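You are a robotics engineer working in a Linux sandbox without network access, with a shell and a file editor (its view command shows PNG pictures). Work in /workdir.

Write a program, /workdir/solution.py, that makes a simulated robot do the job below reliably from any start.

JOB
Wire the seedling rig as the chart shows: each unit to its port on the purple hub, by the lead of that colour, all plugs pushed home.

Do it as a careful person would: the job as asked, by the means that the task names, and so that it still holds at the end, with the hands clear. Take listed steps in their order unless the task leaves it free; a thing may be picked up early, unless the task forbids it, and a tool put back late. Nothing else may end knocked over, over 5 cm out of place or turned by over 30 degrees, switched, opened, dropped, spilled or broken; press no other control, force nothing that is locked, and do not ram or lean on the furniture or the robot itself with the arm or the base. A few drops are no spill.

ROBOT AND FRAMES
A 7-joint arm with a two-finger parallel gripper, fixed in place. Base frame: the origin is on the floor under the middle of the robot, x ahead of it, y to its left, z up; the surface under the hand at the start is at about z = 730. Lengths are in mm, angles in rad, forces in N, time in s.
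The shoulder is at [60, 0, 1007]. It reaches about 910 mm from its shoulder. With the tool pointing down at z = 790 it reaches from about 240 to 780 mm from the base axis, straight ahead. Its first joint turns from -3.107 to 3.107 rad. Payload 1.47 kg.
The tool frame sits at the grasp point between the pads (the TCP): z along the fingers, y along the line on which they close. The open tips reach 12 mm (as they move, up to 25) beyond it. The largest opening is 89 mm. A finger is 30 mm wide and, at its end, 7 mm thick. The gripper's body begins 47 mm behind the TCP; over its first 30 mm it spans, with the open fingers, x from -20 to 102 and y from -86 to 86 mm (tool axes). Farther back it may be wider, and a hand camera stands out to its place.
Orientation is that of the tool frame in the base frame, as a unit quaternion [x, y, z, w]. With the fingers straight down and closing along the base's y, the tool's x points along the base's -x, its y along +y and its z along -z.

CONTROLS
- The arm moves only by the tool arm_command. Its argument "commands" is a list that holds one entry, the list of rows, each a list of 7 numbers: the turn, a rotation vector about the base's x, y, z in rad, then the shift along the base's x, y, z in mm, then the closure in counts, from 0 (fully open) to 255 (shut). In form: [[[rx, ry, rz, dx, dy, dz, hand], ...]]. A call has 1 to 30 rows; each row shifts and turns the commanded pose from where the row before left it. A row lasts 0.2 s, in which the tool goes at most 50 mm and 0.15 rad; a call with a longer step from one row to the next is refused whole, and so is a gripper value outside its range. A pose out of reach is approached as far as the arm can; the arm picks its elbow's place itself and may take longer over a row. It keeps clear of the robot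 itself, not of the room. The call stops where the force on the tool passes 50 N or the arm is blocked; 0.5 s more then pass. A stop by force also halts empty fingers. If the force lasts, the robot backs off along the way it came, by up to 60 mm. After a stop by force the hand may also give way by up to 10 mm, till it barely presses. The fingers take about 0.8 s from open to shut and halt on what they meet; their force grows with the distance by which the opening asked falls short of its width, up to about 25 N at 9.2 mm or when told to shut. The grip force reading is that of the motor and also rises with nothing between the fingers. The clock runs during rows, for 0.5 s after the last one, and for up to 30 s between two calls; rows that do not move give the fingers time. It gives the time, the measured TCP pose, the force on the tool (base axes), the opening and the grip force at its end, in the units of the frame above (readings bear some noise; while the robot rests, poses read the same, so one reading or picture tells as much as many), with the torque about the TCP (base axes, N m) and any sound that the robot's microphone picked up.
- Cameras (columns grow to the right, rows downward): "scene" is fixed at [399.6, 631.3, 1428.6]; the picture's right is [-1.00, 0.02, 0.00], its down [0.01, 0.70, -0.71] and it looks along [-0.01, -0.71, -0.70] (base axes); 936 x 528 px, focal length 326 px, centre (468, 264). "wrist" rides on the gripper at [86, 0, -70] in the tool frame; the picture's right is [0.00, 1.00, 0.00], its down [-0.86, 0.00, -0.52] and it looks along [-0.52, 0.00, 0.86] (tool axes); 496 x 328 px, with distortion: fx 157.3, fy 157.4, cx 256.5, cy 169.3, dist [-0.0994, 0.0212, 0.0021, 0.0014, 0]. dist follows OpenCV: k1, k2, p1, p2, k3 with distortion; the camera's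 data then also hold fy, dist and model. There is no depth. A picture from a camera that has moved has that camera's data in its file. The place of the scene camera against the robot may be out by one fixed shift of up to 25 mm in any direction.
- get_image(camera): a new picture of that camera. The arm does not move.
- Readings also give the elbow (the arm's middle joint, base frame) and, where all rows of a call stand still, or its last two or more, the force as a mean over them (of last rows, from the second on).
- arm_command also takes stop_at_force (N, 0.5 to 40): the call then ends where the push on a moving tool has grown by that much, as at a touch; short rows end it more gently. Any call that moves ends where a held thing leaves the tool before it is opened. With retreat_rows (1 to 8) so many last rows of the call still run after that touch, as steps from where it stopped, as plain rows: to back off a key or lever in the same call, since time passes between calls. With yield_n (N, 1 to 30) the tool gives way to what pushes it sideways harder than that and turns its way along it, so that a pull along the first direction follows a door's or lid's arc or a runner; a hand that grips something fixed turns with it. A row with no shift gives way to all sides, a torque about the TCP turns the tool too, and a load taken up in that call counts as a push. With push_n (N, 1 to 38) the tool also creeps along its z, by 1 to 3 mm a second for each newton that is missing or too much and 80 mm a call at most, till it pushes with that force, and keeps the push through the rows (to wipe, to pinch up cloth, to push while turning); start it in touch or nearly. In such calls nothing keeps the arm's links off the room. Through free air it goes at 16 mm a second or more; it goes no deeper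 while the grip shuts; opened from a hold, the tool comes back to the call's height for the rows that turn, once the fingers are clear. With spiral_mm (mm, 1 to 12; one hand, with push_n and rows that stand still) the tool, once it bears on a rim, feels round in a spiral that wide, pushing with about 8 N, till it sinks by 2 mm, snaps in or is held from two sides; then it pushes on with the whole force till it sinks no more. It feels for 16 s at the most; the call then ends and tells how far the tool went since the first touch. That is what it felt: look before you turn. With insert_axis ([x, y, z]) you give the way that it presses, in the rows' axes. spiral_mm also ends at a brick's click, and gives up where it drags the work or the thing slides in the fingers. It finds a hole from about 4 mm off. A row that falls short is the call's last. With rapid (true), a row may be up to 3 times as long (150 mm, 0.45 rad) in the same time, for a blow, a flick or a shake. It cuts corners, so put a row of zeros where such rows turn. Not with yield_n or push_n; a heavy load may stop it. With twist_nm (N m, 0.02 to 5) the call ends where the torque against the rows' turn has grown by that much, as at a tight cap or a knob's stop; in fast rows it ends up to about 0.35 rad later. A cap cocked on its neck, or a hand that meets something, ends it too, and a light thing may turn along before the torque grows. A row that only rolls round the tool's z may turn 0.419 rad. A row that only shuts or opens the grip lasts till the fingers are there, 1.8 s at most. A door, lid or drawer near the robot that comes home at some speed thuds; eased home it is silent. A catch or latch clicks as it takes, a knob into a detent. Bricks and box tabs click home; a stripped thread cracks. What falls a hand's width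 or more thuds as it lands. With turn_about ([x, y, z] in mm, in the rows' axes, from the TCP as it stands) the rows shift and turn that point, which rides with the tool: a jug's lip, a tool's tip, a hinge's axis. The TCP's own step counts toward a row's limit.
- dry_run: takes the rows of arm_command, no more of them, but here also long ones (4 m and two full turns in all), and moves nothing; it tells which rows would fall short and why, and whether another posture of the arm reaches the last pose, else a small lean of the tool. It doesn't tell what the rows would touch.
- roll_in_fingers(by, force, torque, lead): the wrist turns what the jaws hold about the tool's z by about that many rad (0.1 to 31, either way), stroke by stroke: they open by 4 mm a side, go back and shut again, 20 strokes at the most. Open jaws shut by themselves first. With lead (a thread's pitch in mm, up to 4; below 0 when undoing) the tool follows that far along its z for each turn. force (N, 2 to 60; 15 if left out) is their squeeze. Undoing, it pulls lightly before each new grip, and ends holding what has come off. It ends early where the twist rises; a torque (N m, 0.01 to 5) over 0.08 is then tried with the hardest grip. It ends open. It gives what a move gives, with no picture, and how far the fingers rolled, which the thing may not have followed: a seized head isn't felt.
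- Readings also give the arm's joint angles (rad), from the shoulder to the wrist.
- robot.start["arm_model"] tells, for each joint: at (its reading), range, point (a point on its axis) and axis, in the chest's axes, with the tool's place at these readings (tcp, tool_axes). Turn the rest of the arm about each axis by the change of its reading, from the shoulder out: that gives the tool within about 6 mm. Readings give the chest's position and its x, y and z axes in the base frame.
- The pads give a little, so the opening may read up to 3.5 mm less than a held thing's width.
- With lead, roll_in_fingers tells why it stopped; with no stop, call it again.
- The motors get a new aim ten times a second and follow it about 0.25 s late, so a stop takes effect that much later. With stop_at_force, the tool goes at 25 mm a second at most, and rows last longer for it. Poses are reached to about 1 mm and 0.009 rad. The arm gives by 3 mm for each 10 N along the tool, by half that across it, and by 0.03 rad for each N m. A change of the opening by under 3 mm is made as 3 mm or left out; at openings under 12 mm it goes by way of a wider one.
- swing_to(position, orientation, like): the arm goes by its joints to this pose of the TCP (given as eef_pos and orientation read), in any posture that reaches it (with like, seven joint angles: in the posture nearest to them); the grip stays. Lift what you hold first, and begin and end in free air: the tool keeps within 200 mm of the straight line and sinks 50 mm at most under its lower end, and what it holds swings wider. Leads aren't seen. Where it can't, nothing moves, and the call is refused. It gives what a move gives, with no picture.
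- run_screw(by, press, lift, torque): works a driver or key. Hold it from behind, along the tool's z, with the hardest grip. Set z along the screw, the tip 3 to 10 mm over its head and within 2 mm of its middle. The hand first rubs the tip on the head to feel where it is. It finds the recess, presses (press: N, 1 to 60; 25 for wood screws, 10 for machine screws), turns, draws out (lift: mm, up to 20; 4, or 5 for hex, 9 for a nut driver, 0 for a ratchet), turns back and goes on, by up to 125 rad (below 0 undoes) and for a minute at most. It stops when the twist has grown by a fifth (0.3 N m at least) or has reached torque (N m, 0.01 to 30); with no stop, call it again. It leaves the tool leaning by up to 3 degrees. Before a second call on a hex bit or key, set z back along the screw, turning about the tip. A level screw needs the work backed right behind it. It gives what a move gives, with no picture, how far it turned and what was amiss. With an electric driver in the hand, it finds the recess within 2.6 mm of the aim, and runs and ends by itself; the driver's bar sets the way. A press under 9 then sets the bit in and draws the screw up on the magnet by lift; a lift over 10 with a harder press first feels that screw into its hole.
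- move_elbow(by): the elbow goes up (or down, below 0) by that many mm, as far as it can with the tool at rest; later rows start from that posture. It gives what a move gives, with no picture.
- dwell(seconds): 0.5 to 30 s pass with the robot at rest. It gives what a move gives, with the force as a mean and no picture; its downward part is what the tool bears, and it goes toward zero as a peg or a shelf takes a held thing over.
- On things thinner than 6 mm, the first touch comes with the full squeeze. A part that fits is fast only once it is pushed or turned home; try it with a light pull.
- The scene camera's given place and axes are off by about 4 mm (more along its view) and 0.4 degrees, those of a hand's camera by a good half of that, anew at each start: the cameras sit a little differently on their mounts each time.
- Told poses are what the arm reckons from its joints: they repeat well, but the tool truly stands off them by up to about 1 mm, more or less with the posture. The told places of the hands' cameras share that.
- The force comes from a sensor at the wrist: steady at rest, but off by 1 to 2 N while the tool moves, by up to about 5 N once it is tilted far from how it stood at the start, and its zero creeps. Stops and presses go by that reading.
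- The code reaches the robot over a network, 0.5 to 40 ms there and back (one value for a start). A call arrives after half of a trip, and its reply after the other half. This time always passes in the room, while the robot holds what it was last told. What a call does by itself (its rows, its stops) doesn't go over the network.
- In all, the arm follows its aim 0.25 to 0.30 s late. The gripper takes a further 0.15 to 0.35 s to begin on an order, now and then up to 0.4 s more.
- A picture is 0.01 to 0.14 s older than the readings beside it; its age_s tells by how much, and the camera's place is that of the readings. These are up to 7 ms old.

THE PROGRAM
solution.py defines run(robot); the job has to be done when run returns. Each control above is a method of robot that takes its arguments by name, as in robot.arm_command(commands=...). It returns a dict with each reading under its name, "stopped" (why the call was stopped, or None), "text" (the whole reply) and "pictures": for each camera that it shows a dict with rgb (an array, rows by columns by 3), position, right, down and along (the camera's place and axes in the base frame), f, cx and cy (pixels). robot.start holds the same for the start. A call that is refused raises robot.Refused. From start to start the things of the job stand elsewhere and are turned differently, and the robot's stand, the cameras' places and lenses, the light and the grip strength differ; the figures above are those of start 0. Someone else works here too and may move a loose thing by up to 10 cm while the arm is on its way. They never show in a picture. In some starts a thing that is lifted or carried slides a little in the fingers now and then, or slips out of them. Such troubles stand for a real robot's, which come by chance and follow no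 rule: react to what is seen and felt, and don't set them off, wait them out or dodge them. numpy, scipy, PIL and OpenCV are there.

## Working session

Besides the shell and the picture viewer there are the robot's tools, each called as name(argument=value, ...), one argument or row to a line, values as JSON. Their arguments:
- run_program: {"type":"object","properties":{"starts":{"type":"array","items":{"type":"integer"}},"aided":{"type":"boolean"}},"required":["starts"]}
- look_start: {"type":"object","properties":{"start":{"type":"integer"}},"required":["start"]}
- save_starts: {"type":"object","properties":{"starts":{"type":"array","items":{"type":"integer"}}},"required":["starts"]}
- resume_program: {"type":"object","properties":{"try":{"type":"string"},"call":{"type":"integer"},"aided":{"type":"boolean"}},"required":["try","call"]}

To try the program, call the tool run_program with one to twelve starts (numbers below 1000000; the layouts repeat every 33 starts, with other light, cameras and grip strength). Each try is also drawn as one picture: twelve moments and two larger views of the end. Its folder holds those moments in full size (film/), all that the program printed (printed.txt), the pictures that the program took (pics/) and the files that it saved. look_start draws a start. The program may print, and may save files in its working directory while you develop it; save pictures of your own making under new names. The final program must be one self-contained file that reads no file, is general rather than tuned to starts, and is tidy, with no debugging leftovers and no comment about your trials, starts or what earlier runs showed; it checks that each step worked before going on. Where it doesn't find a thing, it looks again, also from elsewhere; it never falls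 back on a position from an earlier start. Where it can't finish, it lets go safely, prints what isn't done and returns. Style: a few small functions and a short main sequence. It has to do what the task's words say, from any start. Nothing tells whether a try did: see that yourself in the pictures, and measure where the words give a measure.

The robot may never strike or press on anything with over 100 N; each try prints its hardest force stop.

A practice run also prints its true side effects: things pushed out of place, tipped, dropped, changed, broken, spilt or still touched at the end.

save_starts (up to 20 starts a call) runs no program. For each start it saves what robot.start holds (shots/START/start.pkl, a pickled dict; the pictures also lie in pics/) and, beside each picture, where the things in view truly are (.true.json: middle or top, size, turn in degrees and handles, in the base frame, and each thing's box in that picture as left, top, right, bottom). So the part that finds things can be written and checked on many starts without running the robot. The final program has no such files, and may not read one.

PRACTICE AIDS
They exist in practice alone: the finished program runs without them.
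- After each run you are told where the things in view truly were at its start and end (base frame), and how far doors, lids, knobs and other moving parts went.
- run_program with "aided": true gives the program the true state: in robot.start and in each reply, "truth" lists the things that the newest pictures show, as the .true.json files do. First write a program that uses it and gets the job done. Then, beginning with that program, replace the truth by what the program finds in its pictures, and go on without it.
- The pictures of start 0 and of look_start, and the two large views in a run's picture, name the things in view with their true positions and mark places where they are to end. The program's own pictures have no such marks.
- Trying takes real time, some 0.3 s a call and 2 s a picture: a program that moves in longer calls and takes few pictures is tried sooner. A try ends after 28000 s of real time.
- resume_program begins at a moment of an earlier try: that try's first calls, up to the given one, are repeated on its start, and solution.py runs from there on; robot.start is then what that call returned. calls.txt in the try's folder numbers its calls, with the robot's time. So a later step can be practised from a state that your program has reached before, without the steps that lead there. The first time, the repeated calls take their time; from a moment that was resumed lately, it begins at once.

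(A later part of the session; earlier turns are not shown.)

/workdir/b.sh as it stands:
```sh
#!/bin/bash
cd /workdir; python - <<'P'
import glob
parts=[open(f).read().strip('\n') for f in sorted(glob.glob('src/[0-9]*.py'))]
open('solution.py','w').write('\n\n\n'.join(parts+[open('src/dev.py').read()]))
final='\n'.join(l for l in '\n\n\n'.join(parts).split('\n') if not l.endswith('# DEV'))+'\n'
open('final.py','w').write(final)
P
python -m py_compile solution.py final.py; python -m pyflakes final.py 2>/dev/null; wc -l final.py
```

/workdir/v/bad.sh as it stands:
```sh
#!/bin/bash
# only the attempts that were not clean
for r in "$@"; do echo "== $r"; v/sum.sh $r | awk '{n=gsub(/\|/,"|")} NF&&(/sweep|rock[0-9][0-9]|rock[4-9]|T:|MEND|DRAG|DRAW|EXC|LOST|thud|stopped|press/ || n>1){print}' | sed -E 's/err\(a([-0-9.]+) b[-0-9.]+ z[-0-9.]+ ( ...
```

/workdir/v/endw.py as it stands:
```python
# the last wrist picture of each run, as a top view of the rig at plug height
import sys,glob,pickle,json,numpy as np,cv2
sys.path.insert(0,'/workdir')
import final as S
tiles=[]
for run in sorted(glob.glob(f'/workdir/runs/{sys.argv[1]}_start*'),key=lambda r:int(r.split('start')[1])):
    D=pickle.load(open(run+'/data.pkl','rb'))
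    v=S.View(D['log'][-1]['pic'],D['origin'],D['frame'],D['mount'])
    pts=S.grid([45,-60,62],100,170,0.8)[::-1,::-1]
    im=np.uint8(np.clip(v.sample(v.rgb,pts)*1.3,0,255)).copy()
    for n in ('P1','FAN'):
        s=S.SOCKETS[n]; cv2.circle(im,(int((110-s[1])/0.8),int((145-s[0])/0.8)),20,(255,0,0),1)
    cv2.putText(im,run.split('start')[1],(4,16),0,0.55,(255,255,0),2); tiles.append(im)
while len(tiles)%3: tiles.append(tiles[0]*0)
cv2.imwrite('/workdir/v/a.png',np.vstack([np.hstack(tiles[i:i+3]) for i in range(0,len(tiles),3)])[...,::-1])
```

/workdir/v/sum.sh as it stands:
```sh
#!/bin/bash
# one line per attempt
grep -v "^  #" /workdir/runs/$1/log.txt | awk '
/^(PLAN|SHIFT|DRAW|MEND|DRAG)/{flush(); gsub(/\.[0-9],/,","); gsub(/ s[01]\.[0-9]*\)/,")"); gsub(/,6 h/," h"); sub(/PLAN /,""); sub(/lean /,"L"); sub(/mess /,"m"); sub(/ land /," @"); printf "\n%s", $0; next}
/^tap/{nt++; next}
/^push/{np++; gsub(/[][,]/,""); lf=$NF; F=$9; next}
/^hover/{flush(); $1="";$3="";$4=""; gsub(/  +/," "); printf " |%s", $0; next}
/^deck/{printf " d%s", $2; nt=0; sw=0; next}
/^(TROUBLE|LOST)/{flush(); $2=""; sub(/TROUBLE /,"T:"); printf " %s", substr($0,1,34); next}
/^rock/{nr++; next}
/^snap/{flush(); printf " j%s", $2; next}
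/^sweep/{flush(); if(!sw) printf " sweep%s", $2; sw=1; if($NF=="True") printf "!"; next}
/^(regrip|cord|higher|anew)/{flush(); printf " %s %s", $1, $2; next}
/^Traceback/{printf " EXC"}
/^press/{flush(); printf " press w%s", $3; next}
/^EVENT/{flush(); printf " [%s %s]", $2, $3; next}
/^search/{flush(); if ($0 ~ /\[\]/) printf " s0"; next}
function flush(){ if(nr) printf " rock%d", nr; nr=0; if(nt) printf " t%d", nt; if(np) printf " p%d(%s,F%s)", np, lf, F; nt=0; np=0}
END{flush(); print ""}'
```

```bash
cd /workdir && W=330 v/bad.sh $(ls -d runs/030_start* | xargs -n1 basename) 2>&1 | grep -E "==|MEND|DRAG|T: (the plug sl|the lead|the fingers|the arm|the pin|the plug sits|the hand|something is in)|thud|stopped|press" ; python v/endw.py 030
```

```text
== 030_start198
== 030_start201
== 030_start203
== 030_start205
== 030_start206
black P2 (-124,443 h-2.88) L38 @150.0 | 40  t1 T: the plug slipped out of the fin
DRAW OUT black P2 150.0 False higher 0.4 T: the fingers did not shut on the s0+ LOST 
== 030_start207
green TANK (-92,-279 h-2.01) L52 m0.18 @0 | 25  d-0.1 t28 T: the pin did not find the hole
DRAG white 67 (-20,-322 h-0.52) cord 2.0
== 030_start208
white P1 (-160,-306 h2.46) L58 @194.0 | 27  d5.0 T: the plug sits wrong in the fing
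== 030_start209
== 030_start210
green B (-108,323 h-2.92) L58 @-194.0 | 23  d1.7 t1 p19(3.8,F16.0) [snap] p1(3.6,F17.9) j0.2 rg12.1 [pop] | 23  d0.5 t1 sweep12 t1 p18(4.2,F16.4) [snap] p1(3.3,F16.4) j0.9 rg12.1 [pop] anew  | 23  d-0.3 t1 sweep12!! t1 p19(3.7,F21.2) rg12.1 p13(6.1,F23.4) | 23  d-0.1 t2 sweep25!!!! t27 p4(17.0,F8.2) T: the pin did not find the h
== 030_start211
== 030_start213
red SOIL (-111,192 h2.00) L52 @0 | 18  d1.3 rock16 t4 p45(1.9,F21.2) rg12.0 p14(5.4,F20.9) | 18  d6.3 T: the plug sits wrong in the fing [thud,] s0+
DRAG green 46 (-76,-152 h2.36) cord 2.7
green TANK (-160,273 h1.98) L58 @0 | 52  d3.5 rock14 t4 p47(1.6,F23.0) rg10.5 p14(5.8,F23.1) T: the fingers slid off the plug
DRAW OUT green TANK -260.0 False higher 0.3 T: the fingers did not shut on the s0 s0
green TANK (-129,-210 h-2.01) L52 @0 | 75  d-0.6 t28 T: the pin did not find the hole
== 030_start216
```

View /workdir/v/a.png

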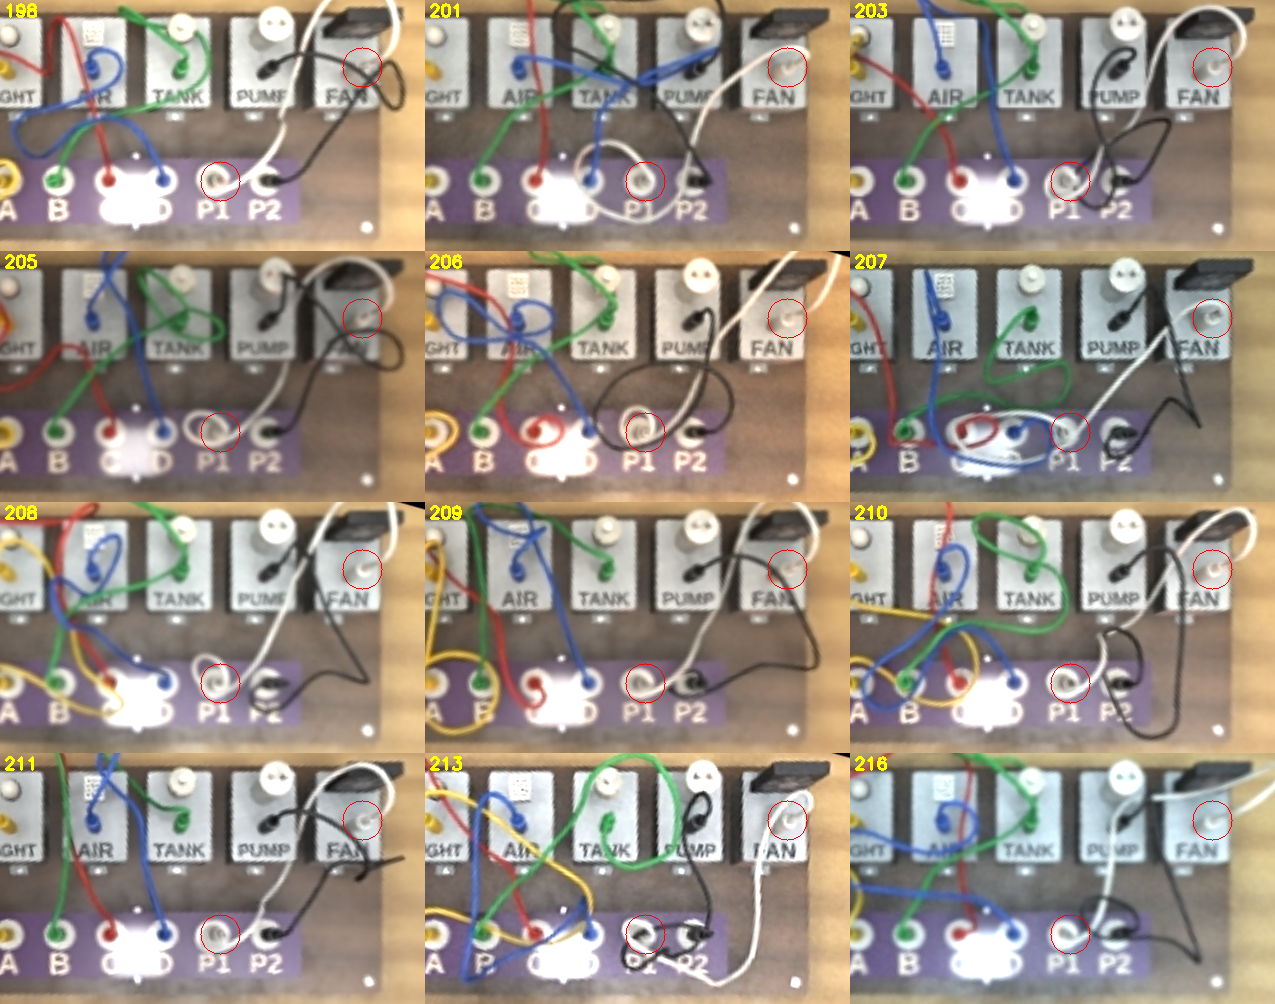

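```bash
cd /workdir && v/sum.sh 030_start213 | cut -c1-330; echo; v/sum.sh 030_start206 | tail -9 | cut -c1-300; grep -n "thud" -B7 -A5 runs/030_start213/log.txt | cut -c1-190 | head -40
```

```text
red C (-147,260 h-2.57) L58 m0.0 @-238.0 | 9  d0.8 t3 p19(5.9,F17.1) [#82 snap] p1(1.7,F9.2) j4.2 regrip 12.0 p9(6.6,F16.6)
red SOIL (-127,-271 h2.98) L58 m0.12 @0 T: something lies under the finger
SHIFT red SOIL (-123,-273 h2.96) L17 m0.09
red SOIL (-161,-178 h-2.35) L52 m0.05 @0 T: something lies under the finger LOST 
DRAW OUT red C 282.0 True higher 0.1 [#164 pop] | 16  d-1.3 t2 p15(8.1,F21.1) regrip 12.0 p14(2.2,F20.1) | 16  d-0.9 t1 sweep12 t1 p19(4.6,F20.5) regrip 12.0 p13(6.0,F20.3) anew  | 16  d-0.1 t1 sweep12 t1 p17(6.0,F15.2) [#309 snap] p1(2.4,F8.4) j3.6 regrip 12.0 p9(6.5,F16.0)
red SOIL (-111,192 h2.00) L52 m0.0 @0 | 18  d1.3 rock16 t4 p45(1.9,F21.2) regrip 12.0 p14(5.4,F20.9) | 18  d6.3 T: the plug sits wrong in the fing [#446 thud,] s0 s0 s0
SHIFT red SOIL (-115,-22 h-3.12) L17 m0.02
red SOIL (-137,236 h1.28) L58 m0.0 @0 | 25  d-0.3 t1 p16(6.5,F13.8) [#517 snap] p1(2.0,F9.1) j4.4 regrip 12.0 p10(6.7,F16.1)
yellow A (-143,-250 h-2.90) L58 m0.12 @-150.0 | 27  d-0.2 t1 p17(6.1,F15.6) [#582 snap] p1(1.9,F9.3) j4.2 regrip 12.0 p9(6.7,F16.0)
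yellow LIGHT (-107,-165 h-1.75) L52 m0.28 @0 T: something lies under the finger
SHIFT yellow LIGHT (-108,-165 h-1.72) L17 m0.24
yellow LIGHT (-132,327 h1.26) L58 m0.0 @0 | 33  d-0.7 t3 p16(5.9,F14.8) [#684 snap] p1(1.9,F9.1) j4.0 regrip 11.5 p10(6.7,F16.4) s0 s0 s0 s0 s0 s0 s0 s0 s0 s0 LOST 
DRAG green 46 (-76,-152 h2.36) cord 2.7
green B (-143,-96 h-1.65) L58 m0.18 @326.0 | 48  d-1.4 rock1 t1 p17(6.1,F14.3) [#809 snap] p1(2.8,F8.4) j3.3 regrip 11.5 p8(6.2,F15.4)
SHIFT green TANK (-51,352 h0.53) L17 m0.0
green TANK (-160,273 h1.98) L58 m0.0 @0 | 52  d3.5 rock14 t4 p47(1.6,F23.0) regrip 10.5 p14(5.8,F23.1) T: the fingers slid off the plug
white P1 (-60,-314 h2.90) L45 m0.0 @194.0 | 54  d2.9 t8 p17(5.2,F23.1) regrip 12.0 p5(5.6,F8.7) [#1022 snap] p1(4.1,F8.1) j1.5 p9(6.9,F15.2)
white FAN (-109,263 h2.05) L52 m0.0 @0 | 56  d0.5 t1 p15(6.1,F14.8) [#1077 snap] p1(2.3,F10.5) j3.8 regrip 12.0 p11(6.6,F15.9)
blue D (-94,-441 h2.96) L38 m0.0 @-282.0 | 58  d-0.6 t1 p16(6.0,F15.2) [#1143 snap] p1(3.1,F12.9) j2.9 regrip 12.0 p9(5.6,F15.2)
blue AIR (-133,-212 h-1.86) L58 m0.09 @0 T: something lies under the finger
SHIFT blue AIR (-133,-210 h-1.86) L17 m0.08
blue AIR (-127,-289 h-1.94) L52 m0.0 @0 | 64  d1.5 t1 p17(6.0,F14.8) [#1237 snap] p1(1.9,F10.0) j4.1 regrip 12.0 p11(6.7,F16.4) s0
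black P2 (-114,-180 h-1.65) L58 m0.0 @150.0 | 67  d-1.8 t11 p20(-1.2,F19.1) regrip 12.0 p7(6.0,F14.0) [#1344 snap] p1(2.3,F7.5) j3.7 p8(6.7,F15.1)
black PUMP (-138,170 h2.03) L52 m0.0 @0 | 69  d0.6 t1 p14(6.3,F15.3) [#1397 snap] p1(2.8,F11.3) j3.5 regrip 12.0 p11(6.3,F16.9)
DRAW OUT green TANK -260.0 False higher 0.3 T: the fingers did not shut on the s0 s0
SHIFT green TANK (26,-216,18 h-1.29) L17 m0.21
green TANK (-129,-210 h-2.01) L52 m0.0 @0 | 75  d-0.6 t28 T: the pin did not find the hole
green TANK (-122,-203 h-1.98) L52 m0.0 @0 | 77  d2.2 t1 p16(6.1,F14.9) [#1583 snap] p1(3.1,F12.2) j3.0 regrip 12.0 p10(5.7,F15.6)

white FAN (-128,210 h2.10) L52 m0.0 @0 | 34  d2.2 t1 p19(4.0,F22.1) regrip 12.0 p4(6.8,F6.0) [#694 snap] p1(6.1,F7.8) j0.7 p13(5.7,F15.6)
blue D (-140,-308 h-3.05) L58 m0.0 @238.0 | 36  d0.4 t3 p16(6.2,F16.9) [#765 snap] p1(1.6,F9.6) j4.6 regrip 12.0 p8(6.6,F15.1)
blue AIR (-110,308 h2.08) L52 m0.02 @0 | 38  d0.3 t1 p22(4.2,F22.7) regrip 12.0 p11(6.5,F20.2) | 38  d-0.6 t1 sweep12 t1 p22(4.1,F22.8) regrip 12.0 p11(6.2,F19.6) [#907 snap] p1(4.4,F20.3) j1.8 p9(6.8,F15.9)
black P2 (-124,443 h-2.88) L38 m0.0 @150.0 | 40  t1 T: the plug slipped out of the fin
SHIFT black PUMP (-106,92 h1.98) L17 m0.0
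black PUMP (-127,150 h1.99) L52 m0.0 @0 | 44  d-3.4 t1 p14(6.4,F15.0) [#1015 snap] p1(2.3,F10.5) j4.0 regrip 12.0 p10(6.6,F16.3)
DRAW OUT black P2 150.0 False higher 0.4 T: the fingers did not shut on the s0 s0 s0 LOST 
DRAW OUT black PUMP -260.0 True higher 0.5 [#1067 pop] | 47  d0.6 t3 p15(6.4,F13.8) [#1099 snap] p1(2.3,F10.3) j4.1 regrip 12.0 p12(6.8,F15.6)
black P2 (-119,-272 h-0.68) L52 m0.0 @0 | 49  d1.2 t1 p12(6.9,F13.6) [#1161 snap] p1(3.0,F8.0) j3.9 regrip 12.0 p8(6.7,F16.9)
720-deck 6.3
721-  #441 arm_c 11  t 546.9 real 846 [161.9, 391.2, 892.6] F [0.1, 1.1, 0.3] w 12.0 q [1.26, -0.31, -0.09, 2.93, -0.49, -0.15, -2.79]  
722-TROUBLE red the plug sits wrong in the fingers, or something lies on the socket
723-  #442 arm_c 25 {'stop_at_force': 3} t 554.5 real 860 [161.1, 391.7, 770.7] F [-0.1, 1.2, 0.4] w 12.0 q [2.77, -0.97, -1.81, 2.71, -2.37, 0.69, -1.61]  
724-  #443 arm_c 1  t 555.7 real 862 [161.2, 391.7, 770.4] F [0.1, 1.17, 0.5] w 24.4 q [2.77, -0.97, -1.81, 2.71, -2.37, 0.69, -1.61]  
725-  #444 arm_c 7  t 557.7 real 865 [159.7, 386.4, 894.2] F [0.3, 1.3, 0.3] w 24.4 q [2.33, -0.85, -1.21, 2.79, -1.7, 0.57, -2.0]  
726-  #445 arm_c 3  t 558.9 real 867 [160.0, 386.6, 985.0] F [-0.1, 1.3, 0.3] w 24.4 q [2.25, -1.02, -0.9, 2.73, -1.27, 0.79, -2.28]  
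727:  #446 swing   t 563.8 real 873 [70.0, 369.0, 984.4] F [-0.1, 0.2, 0.0] w 24.4 q [1.61, -0.39, 0.04, 2.39, -0.21, 1.11, 1.46] thud, thud 
728:EVENT #446 thud, thud 
729-  #447 arm_c 3  t 565.0 real 873 [70.3, 368.6, 894.1] F [0.0, 0.3, 0.6] w 24.4 q [1.57, -0.27, 0.06, 2.56, -0.24, 0.82, 1.51]  
730-  #448 pic wrist 19 
731-search red 19 [-130.0, 192.0] [] 
732-  #449 swing   t 566.8 real 875 [47.4, 450.9, 894.0] F [0.2, 0.2, 0.1] w 24.4 q [1.6, -0.04, 0.05, 2.36, -0.24, 0.71, 1.04]  
733-  #450 pic wrist 20 
```

```bash
cd /workdir && ./b.sh && rm -rf src_v10 && cp -r src src_v10 && cp final.py solution.py && grep -nE "DEV|note\(|open\(|pickle|truth|import " solution.py; awk 'length>120' solution.py | wc -l; python -m py_compile solution.py && md5sum solution.py && tail -22 solution.py
```

```text
1337 final.py
12:import itertools
13:from collections import namedtuple
15:import cv2
16:import numpy as np
17:from scipy.optimize import least_squares
18:from scipy.spatial.transform import Rotation
0
c8b06d9517106cd07d4d20484e07997b  solution.py
            left[lead] += bool(self.missing(lead[1:]))


def stand_back(arm):
    """Take the hand well clear of the cords."""
    look_at(arm, (0, 0), 400, (0, 0.3, -0.3))


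def run(robot):
    arm = Arm(robot)
    job = Job(arm)
    try:
        arm.open_to(OPEN)
        find_rig(arm)
        measure_rig(arm)
        job.survey()
        job.wire_all()
        stand_back(arm)
    except Trouble as trouble:
        print("Stopped:", trouble)
        set_down(arm)
    print("Not home: " + ", ".join(job.missing()) if job.missing() else "All twelve plugs are home.")
```

run_program(
  starts=[232,237,245,248,255,257,258,259,260,261,262,263],
)

```text
start 232: the program ran to its end; ended at 1211 s after 1013 calls; force stops 1, the hardest at 50 N; side effects: none; picture: runs/031_start232/film.png
truly, at the start (base frame, mm): red lead middle [202.0, 557.0, 732.0]; red plug middle [186.0, 477.0, 736.0], turned 123.0 degrees; red plug middle [207.0, 446.0, 736.0], turned 123.0 degrees; yellow lead middle [535.0, 264.0, 738.0]; yellow plug middle [411.0, 278.0, 736.0], turned 102.0 degrees; yellow plug middle [419.0, 240.0, 736.0], turned 101.0 degrees; blue lead middle [689.0, 175.0, 732.0]; blue plug middle [634.0, 64.0, 736.0], turned 163.0 degrees; blue plug middle [671.0, 53.0, 736.0], turned 163.0 degrees; green lead middle [218.0, 610.0, 739.0]; green plug middle [123.0, 534.0, 736.0], turned 137.0 degrees; green plug middle [151.0, 509.0, 736.0], turned 137.0 degrees; black lead middle [112.0, 702.0, 732.0]; black plug middle [-9.0, 692.0, 736.0], turned 104.0 degrees; black plug middle [0.0, 656.0, 736.0], turned 104.0 degrees; white lead middle [589.0, 284.0, 732.0]
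truly, at the end (base frame, mm): red lead middle [357.0, 529.0, 802.0]; red plug middle [386.0, 467.0, 781.0], turned 103.0 degrees; red plug middle [339.0, 643.0, 781.0], turned -150.0 degrees; yellow lead middle [406.0, 520.0, 792.0]; yellow plug middle [324.0, 529.0, 781.0], turned 100.0 degrees; yellow plug middle [390.0, 592.0, 781.0], turned 138.0 degrees; blue lead middle [400.0, 539.0, 810.0]; blue plug middle [417.0, 436.0, 781.0], turned 159.0 degrees; blue plug middle [440.0, 541.0, 781.0], turned 44.0 degrees; green lead middle [424.0, 554.0, 819.0]; green plug middle [355.0, 498.0, 781.0], turned 149.0 degrees; green plug middle [491.0, 490.0, 781.0], turned -165.0 degrees; black lead middle [567.0, 378.0, 802.0]; black plug middle [542.0, 439.0, 783.0], turned -68.0 degrees; black plug middle [479.0, 373.0, 783.0], turned 108.0 degrees; white lead middle [499.0, 425.0, 800.0]
All twelve plugs are home.

start 237: the program ran to its end; ended at 1218 s after 935 calls; force stops 0; side effects: none; picture: runs/031_start237/film.png
truly, at the start (base frame, mm): red lead middle [200.0, 575.0, 732.0]; red plug middle [177.0, 475.0, 736.0], turned 145.0 degrees; red plug middle [208.0, 453.0, 736.0], turned 145.0 degrees; yellow lead middle [532.0, 246.0, 735.0]; yellow plug middle [410.0, 245.0, 736.0], turned 112.0 degrees; yellow plug middle [424.0, 210.0, 736.0], turned 112.0 degrees; blue lead middle [796.0, 148.0, 732.0]; blue plug middle [681.0, 103.0, 736.0], turned 120.0 degrees; blue plug middle [700.0, 70.0, 736.0], turned 120.0 degrees; green lead middle [277.0, 727.0, 732.0]; green plug middle [156.0, 712.0, 736.0], turned 102.0 degrees; green plug middle [164.0, 675.0, 736.0], turned 102.0 degrees; black lead middle [138.0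, 741.0, 732.0]; black plug middle [35.0, 682.0, 736.0], turned 123.0 degrees; black plug middle [56.0, 650.0, 736.0], turned 123.0 degrees; white lead middle [610.0, 227.0, 732.0]
truly, at the end (base frame, mm): red lead middle [398.0, 586.0, 787.0]; red plug middle [386.0, 466.0, 781.0], turned 103.0 degrees; red plug middle [339.0, 643.0, 781.0], turned -175.0 degrees; yellow lead middle [365.0, 589.0, 804.0]; yellow plug middle [324.0, 529.0, 781.0], turned 106.0 degrees; yellow plug middle [390.0, 592.0, 781.0], turned 112.0 degrees; blue lead middle [434.0, 491.0, 807.0]; blue plug middle [441.0, 541.0, 781.0], turned -72.0 degrees; blue plug middle [417.0, 435.0, 781.0], turned 118.0 degrees; green lead middle [452.0, 501.0, 795.0]; green plug middle [491.0, 490.0, 781.0], turned 157.0 degrees; green plug middle [355.0, 498.0, 781.0], turned 99.0 degrees; black lead middle [521.0, 376.0, 797.0]; black plug middle [480.0, 373.0, 783.0], turned 176.0 degrees; black plug middle [542.0, 439.0, 783.0], turned 146.0 degrees; white lead middle [487.0, 386.0, 791.0]
All twelve plugs are home.

start 245: the program ran to its end; ended at 1249 s after 957 calls; force stops 0; side effects: none; picture: runs/031_start245/film.png
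truly, at the start (base frame, mm): red lead middle [395.0, 68.0, 732.0]; red plug middle [335.0, 35.0, 736.0], turned 59.0 degrees; red plug middle [315.0, 2.0, 736.0], turned 59.0 degrees; yellow lead middle [439.0, -370.0, 740.0]; yellow plug middle [321.0, -355.0, 736.0], turned 92.0 degrees; yellow plug middle [323.0, -393.0, 736.0], turned 92.0 degrees; blue lead middle [438.0, -621.0, 732.0]; blue plug middle [316.0, -602.0, 736.0], turned 90.0 degrees; blue plug middle [316.0, -640.0, 736.0], turned 90.0 degrees; green lead middle [450.0, 190.0, 732.0]; green plug middle [329.0, 162.0, 736.0], turned 112.0 degrees; green plug middle [343.0, 127.0, 736.0], turned 112.0 degrees; black lead middle [584.0, 341.0, 732.0]; black plug middle [464.0, 328.0, 736.0], turned 105.0 degrees; black plug middle [474.0, 291.0, 736.0], turned 105.0 degrees; white lead middle [469.0, -473.0, 732.0]
truly, at the end (base frame, mm): red lead middle [500.0, -37.0, 779.0]; red plug middle [544.0, 15.0, 781.0], turned 129.0 degrees; red plug middle [453.0, -143.0, 781.0], turned 46.0 degrees; yellow lead middle [509.0, -58.0, 786.0]; yellow plug middle [544.0, -57.0, 781.0], turned -137.0 degrees; yellow plug middle [453.0, -55.0, 781.0], turned 117.0 degrees; blue lead middle [496.0, -120.0, 792.0]; blue plug middle [453.0, -187.0, 781.0], turned 128.0 degrees; blue plug middle [544.0, -129.0, 781.0], turned 118.0 degrees; green lead middle [544.0, -160.0, 793.0]; green plug middle [544.0, -201.0, 781.0], turned 88.0 degrees; green plug middle [453.0, -99.0, 781.0], turned 64.0 degrees; black lead middle [514.0, -330.0, 799.0]; black plug middle [544.0, -273.0, 783.0], turned -134.0 degrees; black plug middle [453.0, -275.0, 783.0], turned 66.0 degrees; white lead middle [484.0,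 -283.0, 795.0]
All twelve plugs are home.

start 248: the program ran to its end; ended at 1313 s after 1004 calls; force stops 0; side effects: none; picture: runs/031_start248/film.png
truly, at the start (base frame, mm): red lead middle [429.0, 286.0, 732.0]; red plug middle [319.0, 253.0, 736.0], turned 101.0 degrees; red plug middle [326.0, 216.0, 736.0], turned 101.0 degrees; yellow lead middle [401.0, -198.0, 735.0]; yellow plug middle [332.0, -118.0, 736.0], turned 117.0 degrees; yellow plug middle [350.0, -152.0, 736.0], turned 117.0 degrees; blue lead middle [499.0, -415.0, 732.0]; blue plug middle [378.0, -391.0, 736.0], turned 87.0 degrees; blue plug middle [376.0, -428.0, 736.0], turned 87.0 degrees; green lead middle [597.0, 367.0, 732.0]; green plug middle [489.0, 409.0, 736.0], turned 62.0 degrees; green plug middle [471.0, 375.0, 736.0], turned 62.0 degrees; black lead middle [573.0, 442.0, 732.0]; black plug middle [463.0, 492.0, 736.0], turned 75.0 degrees; black plug middle [453.0, 455.0, 736.0], turned 75.0 degrees; white lead middle [476.0, -258.0, 732.0]
truly, at the end (base frame, mm): red lead middle [531.0, 153.0, 817.0]; red plug middle [453.0, 57.0, 781.0], turned 125.0 degrees; red plug middle [544.0, 215.0, 781.0], turned 116.0 degrees; yellow lead middle [487.0, 140.0, 788.0]; yellow plug middle [453.0, 145.0, 781.0], turned 142.0 degrees; yellow plug middle [544.0, 143.0, 781.0], turned 112.0 degrees; blue lead middle [525.0, 79.0, 804.0]; blue plug middle [453.0, 13.0, 781.0], turned 126.0 degrees; blue plug middle [544.0, 71.0, 781.0], turned 114.0 degrees; green lead middle [518.0, 20.0, 784.0]; green plug middle [453.0, 101.0, 781.0], turned 61.0 degrees; green plug middle [544.0, -1.0, 781.0], turned 102.0 degrees; black lead middle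 [475.0, -111.0, 802.0]; black plug middle [453.0, -75.0, 783.0], turned 128.0 degrees; black plug middle [543.0, -73.0, 783.0], turned 68.0 degrees; white lead middle [486.0, -90.0, 797.0]
All twelve plugs are home.

start 255: the program ran to its end; ended at 1636 s after 1266 calls; force stops 0; side effects: none; picture: runs/031_start255/film.png
truly, at the start (base frame, mm): red lead middle [326.0, 449.0, 741.0]; red plug middle [213.0, 442.0, 736.0], turned 103.0 degrees; red plug middle [222.0, 405.0, 736.0], turned 103.0 degrees; yellow lead middle [649.0, 126.0, 732.0]; yellow plug middle [533.0, 80.0, 736.0], turned 133.0 degrees; yellow plug middle [559.0, 52.0, 736.0], turned 133.0 degrees; blue lead middle [735.0, 32.0, 734.0]; blue plug middle [693.0, -84.0, 736.0], turned 172.0 degrees; blue plug middle [728.0, -90.0, 736.0], turned 167.0 degrees; green lead middle [269.0, 551.0, 732.0]; green plug middle [156.0, 501.0, 736.0], turned 123.0 degrees; green plug middle [177.0, 469.0, 736.0], turned 123.0 degrees; black lead middle [306.0, 696.0, 732.0]; black plug middle [188.0, 667.0, 736.0], turned 113.0 degrees; black plug middle [203.0, 632.0, 736.0], turned 113.0 degrees; white lead middle [726.0, 12.0, 734.0]
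truly, at the end (base frame, mm): red lead middle [464.0, 458.0, 793.0]; red plug middle [457.0, 325.0, 781.0], turned 151.0 degrees; red plug middle [409.0, 501.0, 781.0], turned 1.0 degrees; yellow lead middle [409.0, 418.0, 797.0]; yellow plug middle [395.0, 388.0, 781.0], turned 166.0 degrees; yellow plug middle [460.0, 450.0, 781.0], turned -5.0 degrees; blue lead middle [521.0, 349.0, 798.0]; blue plug middle [511.0, 400.0, 781.0], turned -53.0 degrees; blue plug middle [488.0, 294.0, 781.0], turned 131.0 degrees; green lead middle [534.0, 377.0, 805.0]; green plug middle [562.0, 349.0, 781.0], turned 134.0 degrees; green plug middle [426.0, 356.0, 781.0], turned 110.0 degrees; black lead middle [584.0, 250.0, 798.0]; black plug middle [613.0, 297.0, 783.0], turned -85.0 degrees; black plug middle [550.0, 232.0, 783.0], turned 108.0 degrees; white lead middle [592.0, 266.0, 788.0]
All twelve plugs are home.

start 257: the program ran to its end; ended at 1165 s after 918 calls; force stops 0; side effects: none; picture: runs/031_start257/film.png
truly, at the start (base frame, mm): red lead middle [152.0, 490.0, 732.0]; red plug middle [145.0, 419.0, 736.0], turned 112.0 degrees; red plug middle [159.0, 384.0, 736.0], turned 112.0 degrees; yellow lead middle [499.0, 137.0, 732.0]; yellow plug middle [374.0, 145.0, 736.0], turned 114.0 degrees; yellow plug middle [390.0, 110.0, 736.0], turned 114.0 degrees; blue lead middle [732.0, 177.0, 732.0]; blue plug middle [627.0, 111.0, 736.0], turned 131.0 degrees; blue plug middle [652.0, 83.0, 736.0], turned 131.0 degrees; green lead middle [236.0, 684.0, 732.0]; green plug middle [125.0, 629.0, 736.0], turned 122.0 degrees; green plug middle [147.0, 598.0, 736.0], turned 126.0 degrees; black lead middle [131.0, 679.0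, 732.0]; black plug middle [17.0, 638.0, 736.0], turned 118.0 degrees; black plug middle [35.0, 604.0, 736.0], turned 118.0 degrees; white lead middle [608.0, 32.0, 732.0]
truly, at the end (base frame, mm): red lead middle [341.0, 431.0, 784.0]; red plug middle [351.0, 361.0, 781.0], turned 101.0 degrees; red plug middle [303.0, 537.0, 781.0], turned -10.0 degrees; yellow lead middle [317.0, 416.0, 801.0]; yellow plug middle [289.0, 423.0, 781.0], turned 101.0 degrees; yellow plug middle [354.0, 486.0, 781.0], turned 138.0 degrees; blue lead middle [360.0, 419.0, 795.0]; blue plug middle [382.0, 329.0, 781.0], turned 169.0 degrees; blue plug middle [405.0, 435.0, 781.0], turned 28.0 degrees; green lead middle [362.0, 376.0, 803.0]; green plug middle [320.0, 392.0, 781.0], turned 177.0 degrees; green plug middle [456.0, 384.0, 781.0], turned 157.0 degrees; black lead middle [475.0, 297.0, 803.0]; black plug middle [507.0, 333.0, 783.0], turned -86.0 degrees; black plug middle [444.0, 267.0, 783.0], turned 108.0 degrees; white lead middle [493.0, 295.0, 794.0]
All twelve plugs are home.

start 258: the program ran to its end; ended at 979 s after 834 calls; force stops 0; side effects: none; picture: runs/031_start258/film.png
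truly, at the start (base frame, mm): red lead middle [227.0, 451.0, 738.0]; red plug middle [144.0, 360.0, 736.0], turned 150.0 degrees; red plug middle [177.0, 341.0, 736.0], turned 150.0 degrees; yellow lead middle [586.0, 120.0, 734.0]; yellow plug middle [465.0, 103.0, 736.0], turned 111.0 degrees; yellow plug middle [480.0, 67.0, 736.0], turned 111.0 degrees; blue lead middle [749.0, 112.0, 732.0]; blue plug middle [676.0, 13.0, 736.0], turned 152.0 degrees; blue plug middle [709.0, -5.0, 736.0], turned 152.0 degrees; green lead middle [196.0, 517.0, 732.0]; green plug middle [89.0, 455.0, 736.0], turned 124.0 degrees; green plug middle [113.0, 426.0, 736.0], turned 129.0 degrees; black lead middle [156.0, 556.0, 733.0]; black plug middle [32.0, 543.0, 736.0], turned 98.0 degrees; black plug middle [51.0, 510.0, 736.0], turned 103.0 degrees; white lead middle [619.0, 92.0, 732.0]
truly, at the end (base frame, mm): red lead middle [311.0, 422.0, 807.0]; red plug middle [386.0, 325.0, 781.0], turned 164.0 degrees; red plug middle [339.0, 501.0, 781.0], turned -37.0 degrees; yellow lead middle [411.0, 382.0, 794.0]; yellow plug middle [324.0, 388.0, 781.0], turned 96.0 degrees; yellow plug middle [390.0, 450.0, 781.0], turned 158.0 degrees; blue lead middle [385.0, 366.0, 807.0]; blue plug middle [417.0, 294.0, 781.0], turned 174.0 degrees; blue plug middle [440.0, 399.0, 781.0], turned 135.0 degrees; green lead middle [457.0, 410.0, 794.0]; green plug middle [355.0, 356.0, 781.0], turned 105.0 degrees; green plug middle [491.0, 349.0, 781.0], turned 176.0 degrees; black lead middle [493.0, 254.0, 807.0]; black plug middle [480.0, 232.0, 783.0], turned 105.0 degrees; black plug middle [542.0, 299.0, 784.0], turned -36.0 degrees; white lead middle [509.0, 255.0, 795.0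]
All twelve plugs are home.

start 259: the program ran to its end; ended at 1471 s after 1171 calls; force stops 0; side effects: none; picture: runs/031_start259/film.png
truly, at the start (base frame, mm): red lead middle [348.0, 541.0, 732.0]; red plug middle [254.0, 461.0, 736.0], turned 139.0 degrees; red plug middle [283.0, 437.0, 736.0], turned 139.0 degrees; yellow lead middle [628.0, 52.0, 732.0]; yellow plug middle [516.0, -2.0, 736.0], turned 145.0 degrees; yellow plug middle [547.0, -23.0, 736.0], turned 145.0 degrees; blue lead middle [837.0, -46.0, 732.0]; blue plug middle [731.0, -110.0, 736.0], turned 130.0 degrees; blue plug middle [756.0, -139.0, 736.0], turned 130.0 degrees; green lead middle [224.0, 443.0, 732.0]; green plug middle [162.0, 344.0, 736.0], turned 142.0 degrees; green plug middle [192.0, 321.0, 736.0], turned 142.0 degrees; black lead middle [167.0, 651.0, 732.0]; black plug middle [94.0, 554.0, 736.0], turned 152.0 degrees; black plug middle [128.0, 537.0, 736.0], turned 152.0 degrees; white lead middle [747.0, -26.0, 732.0]
truly, at the end (base frame, mm): red lead middle [468.0, 344.0, 802.0]; red plug middle [409.0, 431.0, 781.0], turned 139.0 degrees; red plug middle [457.0, 255.0, 781.0], turned 103.0 degrees; yellow lead middle [405.0, 352.0, 790.0]; yellow plug middle [460.0, 380.0, 781.0], turned 163.0 degrees; yellow plug middle [395.0, 317.0, 781.0], turned 149.0 degrees; blue lead middle [467.0, 299.0, 815.0]; blue plug middle [488.0, 223.0, 781.0], turned 173.0 degrees; blue plug middle [511.0, 329.0, 781.0], turned 157.0 degrees; green lead middle [521.0, 320.0, 786.0]; green plug middle [426.0, 286.0, 781.0], turned 109.0 degrees; green plug middle [562.0, 278.0, 781.0], turned -38.0 degrees; black lead middle [605.0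, 152.0, 790.0]; black plug middle [550.0, 161.0, 783.0], turned -95.0 degrees; black plug middle [613.0, 226.0, 783.0], turned -178.0 degrees; white lead middle [569.0, 184.0, 795.0]
All twelve plugs are home.

start 260: the program ran to its end; ended at 1699 s after 1434 calls; force stops 0; side effects: none; picture: runs/031_start260/film.png
truly, at the start (base frame, mm): red lead middle [269.0, 417.0, 732.0]; red plug middle [244.0, 354.0, 736.0], turned 99.0 degrees; red plug middle [250.0, 317.0, 736.0], turned 99.0 degrees; yellow lead middle [574.0, 115.0, 733.0]; yellow plug middle [480.0, 151.0, 736.0], turned 146.0 degrees; yellow plug middle [511.0, 130.0, 736.0], turned 146.0 degrees; blue lead middle [727.0, 37.0, 732.0]; blue plug middle [687.0, -80.0, 736.0], turned 170.0 degrees; blue plug middle [724.0, -86.0, 736.0], turned 170.0 degrees; green lead middle [291.0, 521.0, 733.0]; green plug middle [173.0, 495.0, 736.0], turned 109.0 degrees; green plug middle [185.0, 459.0, 736.0], turned 109.0 degrees; black lead middle [249.0, 659.0, 732.0]; black plug middle [128.0, 663.0, 736.0], turned 97.0 degrees; black plug middle [133.0, 625.0, 736.0], turned 97.0 degrees; white lead middle [603.0, 124.0, 740.0]
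truly, at the end (base frame, mm): red lead middle [446.0, 438.0, 793.0]; red plug middle [457.0, 325.0, 781.0], turned 102.0 degrees; red plug middle [409.0, 501.0, 781.0], turned 122.0 degrees; yellow lead middle [431.0, 393.0, 791.0]; yellow plug middle [395.0, 388.0, 781.0], turned 164.0 degrees; yellow plug middle [460.0, 450.0, 781.0], turned 156.0 degrees; blue lead middle [477.0, 344.0, 791.0]; blue plug middle [511.0, 399.0, 781.0], turned 147.0 degrees; blue plug middle [488.0, 294.0, 781.0], turned 159.0 degrees; green lead middle [462.0, 346.0, 796.0]; green plug middle [426.0, 356.0, 781.0], turned 116.0 degrees; green plug middle [562.0, 349.0, 781.0], turned -53.0 degrees; black lead middle [579.0, 267.0, 799.0]; black plug middle [550.0, 232.0, 783.0], turned 107.0 degrees; black plug middle [613.0, 298.0, 783.0], turned 4.0 degrees; white lead middle [587.0, 276.0, 801.0]
All twelve plugs are home.

start 261: the program ran to its end; ended at 1141 s after 915 calls; force stops 0; side effects: none; picture: runs/031_start261/film.png
truly, at the start (base frame, mm): red lead middle [192.0, 525.0, 732.0]; red plug middle [175.0, 451.0, 736.0], turned 110.0 degrees; red plug middle [188.0, 416.0, 736.0], turned 110.0 degrees; yellow lead middle [564.0, 182.0, 733.0]; yellow plug middle [446.0, 148.0, 736.0], turned 113.0 degrees; yellow plug middle [462.0, 114.0, 736.0], turned 117.0 degrees; blue lead middle [802.0, 192.0, 732.0]; blue plug middle [723.0, 97.0, 736.0], turned 149.0 degrees; blue plug middle [755.0, 78.0, 736.0], turned 149.0 degrees; green lead middle [102.0, 650.0, 733.0]; green plug middle [46.0, 540.0, 736.0], turned 165.0 degrees; green plug middle [83.0, 528.0, 736.0], turned 156.0 degrees; black lead middle [124.0, 651.0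, 734.0]; black plug middle [3.0, 627.0, 736.0], turned 110.0 degrees; black plug middle [23.0, 585.0, 736.0], turned 111.0 degrees; white lead middle [623.0, 159.0, 733.0]
truly, at the end (base frame, mm): red lead middle [369.0, 510.0, 787.0]; red plug middle [386.0, 396.0, 781.0], turned 115.0 degrees; red plug middle [339.0, 572.0, 781.0], turned 101.0 degrees; yellow lead middle [352.0, 542.0, 805.0]; yellow plug middle [390.0, 521.0, 781.0], turned -93.0 degrees; yellow plug middle [324.0, 458.0, 781.0], turned 156.0 degrees; blue lead middle [480.0, 459.0, 798.0]; blue plug middle [417.0, 365.0, 781.0], turned 169.0 degrees; blue plug middle [440.0, 470.0, 781.0], turned 143.0 degrees; green lead middle [464.0, 447.0, 805.0]; green plug middle [491.0, 419.0, 781.0], turned 131.0 degrees; green plug middle [355.0, 427.0, 781.0], turned 108.0 degrees; black lead middle [558.0, 318.0, 794.0]; black plug middle [479.0, 303.0, 783.0], turned 146.0 degrees; black plug middle [542.0, 369.0, 783.0], turned 140.0 degrees; white lead middle [501.0, 330.0, 797.0]
All twelve plugs are home.

start 262: the program ran to its end; ended at 1351 s after 1074 calls; force stops 0; side effects: none; picture: runs/031_start262/film.png
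truly, at the start (base frame, mm): red lead middle [177.0, 508.0, 734.0]; red plug middle [92.0, 430.0, 736.0], turned 125.0 degrees; red plug middle [113.0, 399.0, 736.0], turned 125.0 degrees; yellow lead middle [488.0, 138.0, 732.0]; yellow plug middle [388.0, 177.0, 736.0], turned 140.0 degrees; yellow plug middle [417.0, 153.0, 736.0], turned 140.0 degrees; blue lead middle [810.0, 115.0, 732.0]; blue plug middle [700.0, 58.0, 736.0], turned 126.0 degrees; blue plug middle [723.0, 27.0, 736.0], turned 126.0 degrees; green lead middle [148.0, 523.0, 732.0]; green plug middle [31.0, 485.0, 736.0], turned 117.0 degrees; green plug middle [48.0, 451.0, 736.0], turned 117.0 degrees; black lead middle [59.0, 696.0, 732.0]; black plug middle [-37.0, 622.0, 736.0], turned 137.0 degrees; black plug middle [-9.0, 596.0, 736.0], turned 137.0 degrees; white lead middle [534.0, 107.0, 733.0]
truly, at the end (base frame, mm): red lead middle [355.0, 451.0, 792.0]; red plug middle [351.0, 361.0, 781.0], turned 120.0 degrees; red plug middle [303.0, 537.0, 781.0], turned -8.0 degrees; yellow lead middle [322.0, 438.0, 789.0]; yellow plug middle [289.0, 423.0, 781.0], turned -171.0 degrees; yellow plug middle [354.0, 486.0, 781.0], turned 153.0 degrees; blue lead middle [377.0, 404.0, 800.0]; blue plug middle [382.0, 329.0, 781.0], turned 128.0 degrees; blue plug middle [405.0, 435.0, 781.0], turned 131.0 degrees; green lead middle [369.0, 380.0, 808.0]; green plug middle [320.0, 392.0, 781.0], turned 176.0 degrees; green plug middle [456.0, 384.0, 781.0], turned 163.0 degrees; black lead middle [517.0, 278.0, 799.0]; black plug middle [507.0, 333.0, 783.0], turned -91.0 degrees; black plug middle [443.0, 267.0, 784.0], turned 112.0 degrees; white lead middle [457.0, 287.0, 790.0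]
All twelve plugs are home.

start 263: the program ran to its end; ended at 1188 s after 940 calls; force stops 0; side effects: none; picture: runs/031_start263/film.png
truly, at the start (base frame, mm): red lead middle [407.0, 188.0, 734.0]; red plug middle [352.0, 132.0, 736.0], turned 80.0 degrees; red plug middle [346.0, 95.0, 736.0], turned 80.0 degrees; yellow lead middle [449.0, -313.0, 732.0]; yellow plug middle [332.0, -274.0, 736.0], turned 102.0 degrees; yellow plug middle [340.0, -311.0, 736.0], turned 102.0 degrees; blue lead middle [462.0, -554.0, 732.0]; blue plug middle [346.0, -514.0, 736.0], turned 80.0 degrees; blue plug middle [339.0, -551.0, 736.0], turned 80.0 degrees; green lead middle [499.0, 278.0, 732.0]; green plug middle [376.0, 290.0, 736.0], turned 94.0 degrees; green plug middle [378.0, 252.0, 736.0], turned 94.0 degrees; black lead middle [449.0, 357.0, 732.0]; black plug middle [328.0, 362.0, 736.0], turned 97.0 degrees; black plug middle [332.0, 324.0, 736.0], turned 97.0 degrees; white lead middle [513.0, -403.0, 732.0]
truly, at the end (base frame, mm): red lead middle [471.0, 36.0, 796.0]; red plug middle [453.0, -43.0, 781.0], turned 42.0 degrees; red plug middle [544.0, 115.0, 781.0], turned -83.0 degrees; yellow lead middle [466.0, 44.0, 801.0]; yellow plug middle [453.0, 45.0, 781.0], turned 117.0 degrees; yellow plug middle [544.0, 43.0, 781.0], turned -58.0 degrees; blue lead middle [481.0, -11.0, 813.0]; blue plug middle [453.0, -87.0, 781.0], turned 124.0 degrees; blue plug middle [544.0, -29.0, 781.0], turned 87.0 degrees; green lead middle [547.0, -63.0, 800.0]; green plug middle [544.0, -101.0, 781.0], turned 95.0 degrees; green plug middle [453.0, 1.0, 781.0], turned 61.0 degrees; black lead middle [483.0, -217.0,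 791.0]; black plug middle [453.0, -175.0, 783.0], turned -159.0 degrees; black plug middle [543.0, -173.0, 783.0], turned 31.0 degrees; white lead middle [467.0, -179.0, 792.0]
All twelve plugs are home.
```

```bash
cd /workdir && head -c 1200 runs/031_start232/calls.txt; echo; ls runs/031_start232 ; ls runs/031_start232/pics | sort -n | tail -3; for r in runs/031_start*; do echo "$r snap:$(grep -c snap $r/calls.txt) pop:$(grep -c pop $r/calls.txt) thud:$(grep -c thud $r/calls.txt) limit:$(grep -c 'passed its limit' $r/calls.txt) left:$(grep -ciE 'left the|leaves|slipp' $r/calls.txt)"; done
cat > v/endf.py <<'P'
import sys,glob,os,cv2,numpy as np
tiles=[]
for run in sorted(glob.glob(f'/workdir/runs/{sys.argv[1]}_start*'),key=lambda r:int(r.split('start')[1])):
    f=max(glob.glob(run+'/pics/*_wrist.png'),key=lambda p:int(os.path.basename(p).split('_')[0]))
    im=cv2.imread(f)[30:170,150:380]
    im=cv2.resize(np.uint8(np.clip(im*1.25,0,255)),None,fx=2.7,fy=2.7,interpolation=cv2.INTER_CUBIC)
    cv2.putText(im,run.split('start')[1],(4,18),0,0.6,(0,255,255),2); tiles.append(im)
for k in range(0,len(tiles),6):
    t=tiles[k:k+6]
    while len(t)%2: t.append(t[0]*0)
    cv2.imwrite(f'/workdir/v/e{k//6}.png',np.vstack([np.hstack(t[i:i+2]) for i in range(0,len(t),2)]))
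P
python v/endf.py 031
```

```text
1 1.8 s arm_command
2 5.7 s swing_to
3 5.7 s get_image
4 7.7 s arm_command
5 8.9 s swing_to
6 10.0 s arm_command
7 10.1 s get_image
8 11.3 s arm_command
9 12.8 s swing_to
10 14.0 s arm_command
11 14.0 s get_image
12 16.2 s swing_to
13 16.2 s get_image
14 17.5 s arm_command
15 20.2 s swing_to
16 22.8 s swing_to
17 24.0 s arm_command
18 24.0 s get_image
19 26.1 s swing_to
20 26.1 s get_image
21 29.4 s swing_to
22 29.4 s get_image
23 33.6 s arm_command
24 35.8 s swing_to
25 37.0 s arm_command
26 37.0 s get_image
27 40.5 s arm_command
28 42.2 s swing_to
29 43.3 s arm_command
30 43.3 s get_image
31 45.2 s arm_command
32 48.4 s swing_to
33 49.5 s arm_command
34 50.8 s arm_command
35 50.8 s get_image
36 52.1 s arm_command
37 53.0 s arm_command
38 56.0 s arm_command
39 56.8 s arm_command
40 58.0 s arm_command
41 64.6 s arm_command
42 71.2 s arm_command
43 74.7 s arm_command
44 78.8 s arm_command
45 79.9 s arm_command
46 80.7 s arm_command
47 81.4 s arm_command
48 82.2 s arm_command
49 83.3 s arm_command
50 84.3 s arm_command
51 86.7 s arm_command
52 87.7 s arm_command
53 89.1 s arm_command
54 90.0 s arm_command
55 91.4 s arm_command
56 92.4 s arm_command
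57 93.8 s arm_command
58 94.8 s arm
calls.txt
film
film.png
pics
printed.txt
solution.py
1007_wrist.png
1074_wrist.json
1074_wrist.png
runs/031_start232 snap:0 pop:0 thud:0 limit:0 left:0
runs/031_start237 snap:0 pop:0 thud:0 limit:0 left:0
runs/031_start245 snap:0 pop:0 thud:0 limit:0 left:0
runs/031_start248 snap:0 pop:0 thud:0 limit:0 left:0
runs/031_start255 snap:0 pop:0 thud:0 limit:0 left:0
runs/031_start257 snap:0 pop:0 thud:0 limit:0 left:0
runs/031_start258 snap:0 pop:0 thud:0 limit:0 left:0
runs/031_start259 snap:0 pop:0 thud:0 limit:0 left:0
runs/031_start260 snap:0 pop:0 thud:0 limit:0 left:0
runs/031_start261 snap:0 pop:0 thud:0 limit:0 left:0
runs/031_start262 snap:0 pop:0 thud:0 limit:0 left:0
runs/031_start263 snap:0 pop:0 thud:0 limit:0 left:0
```

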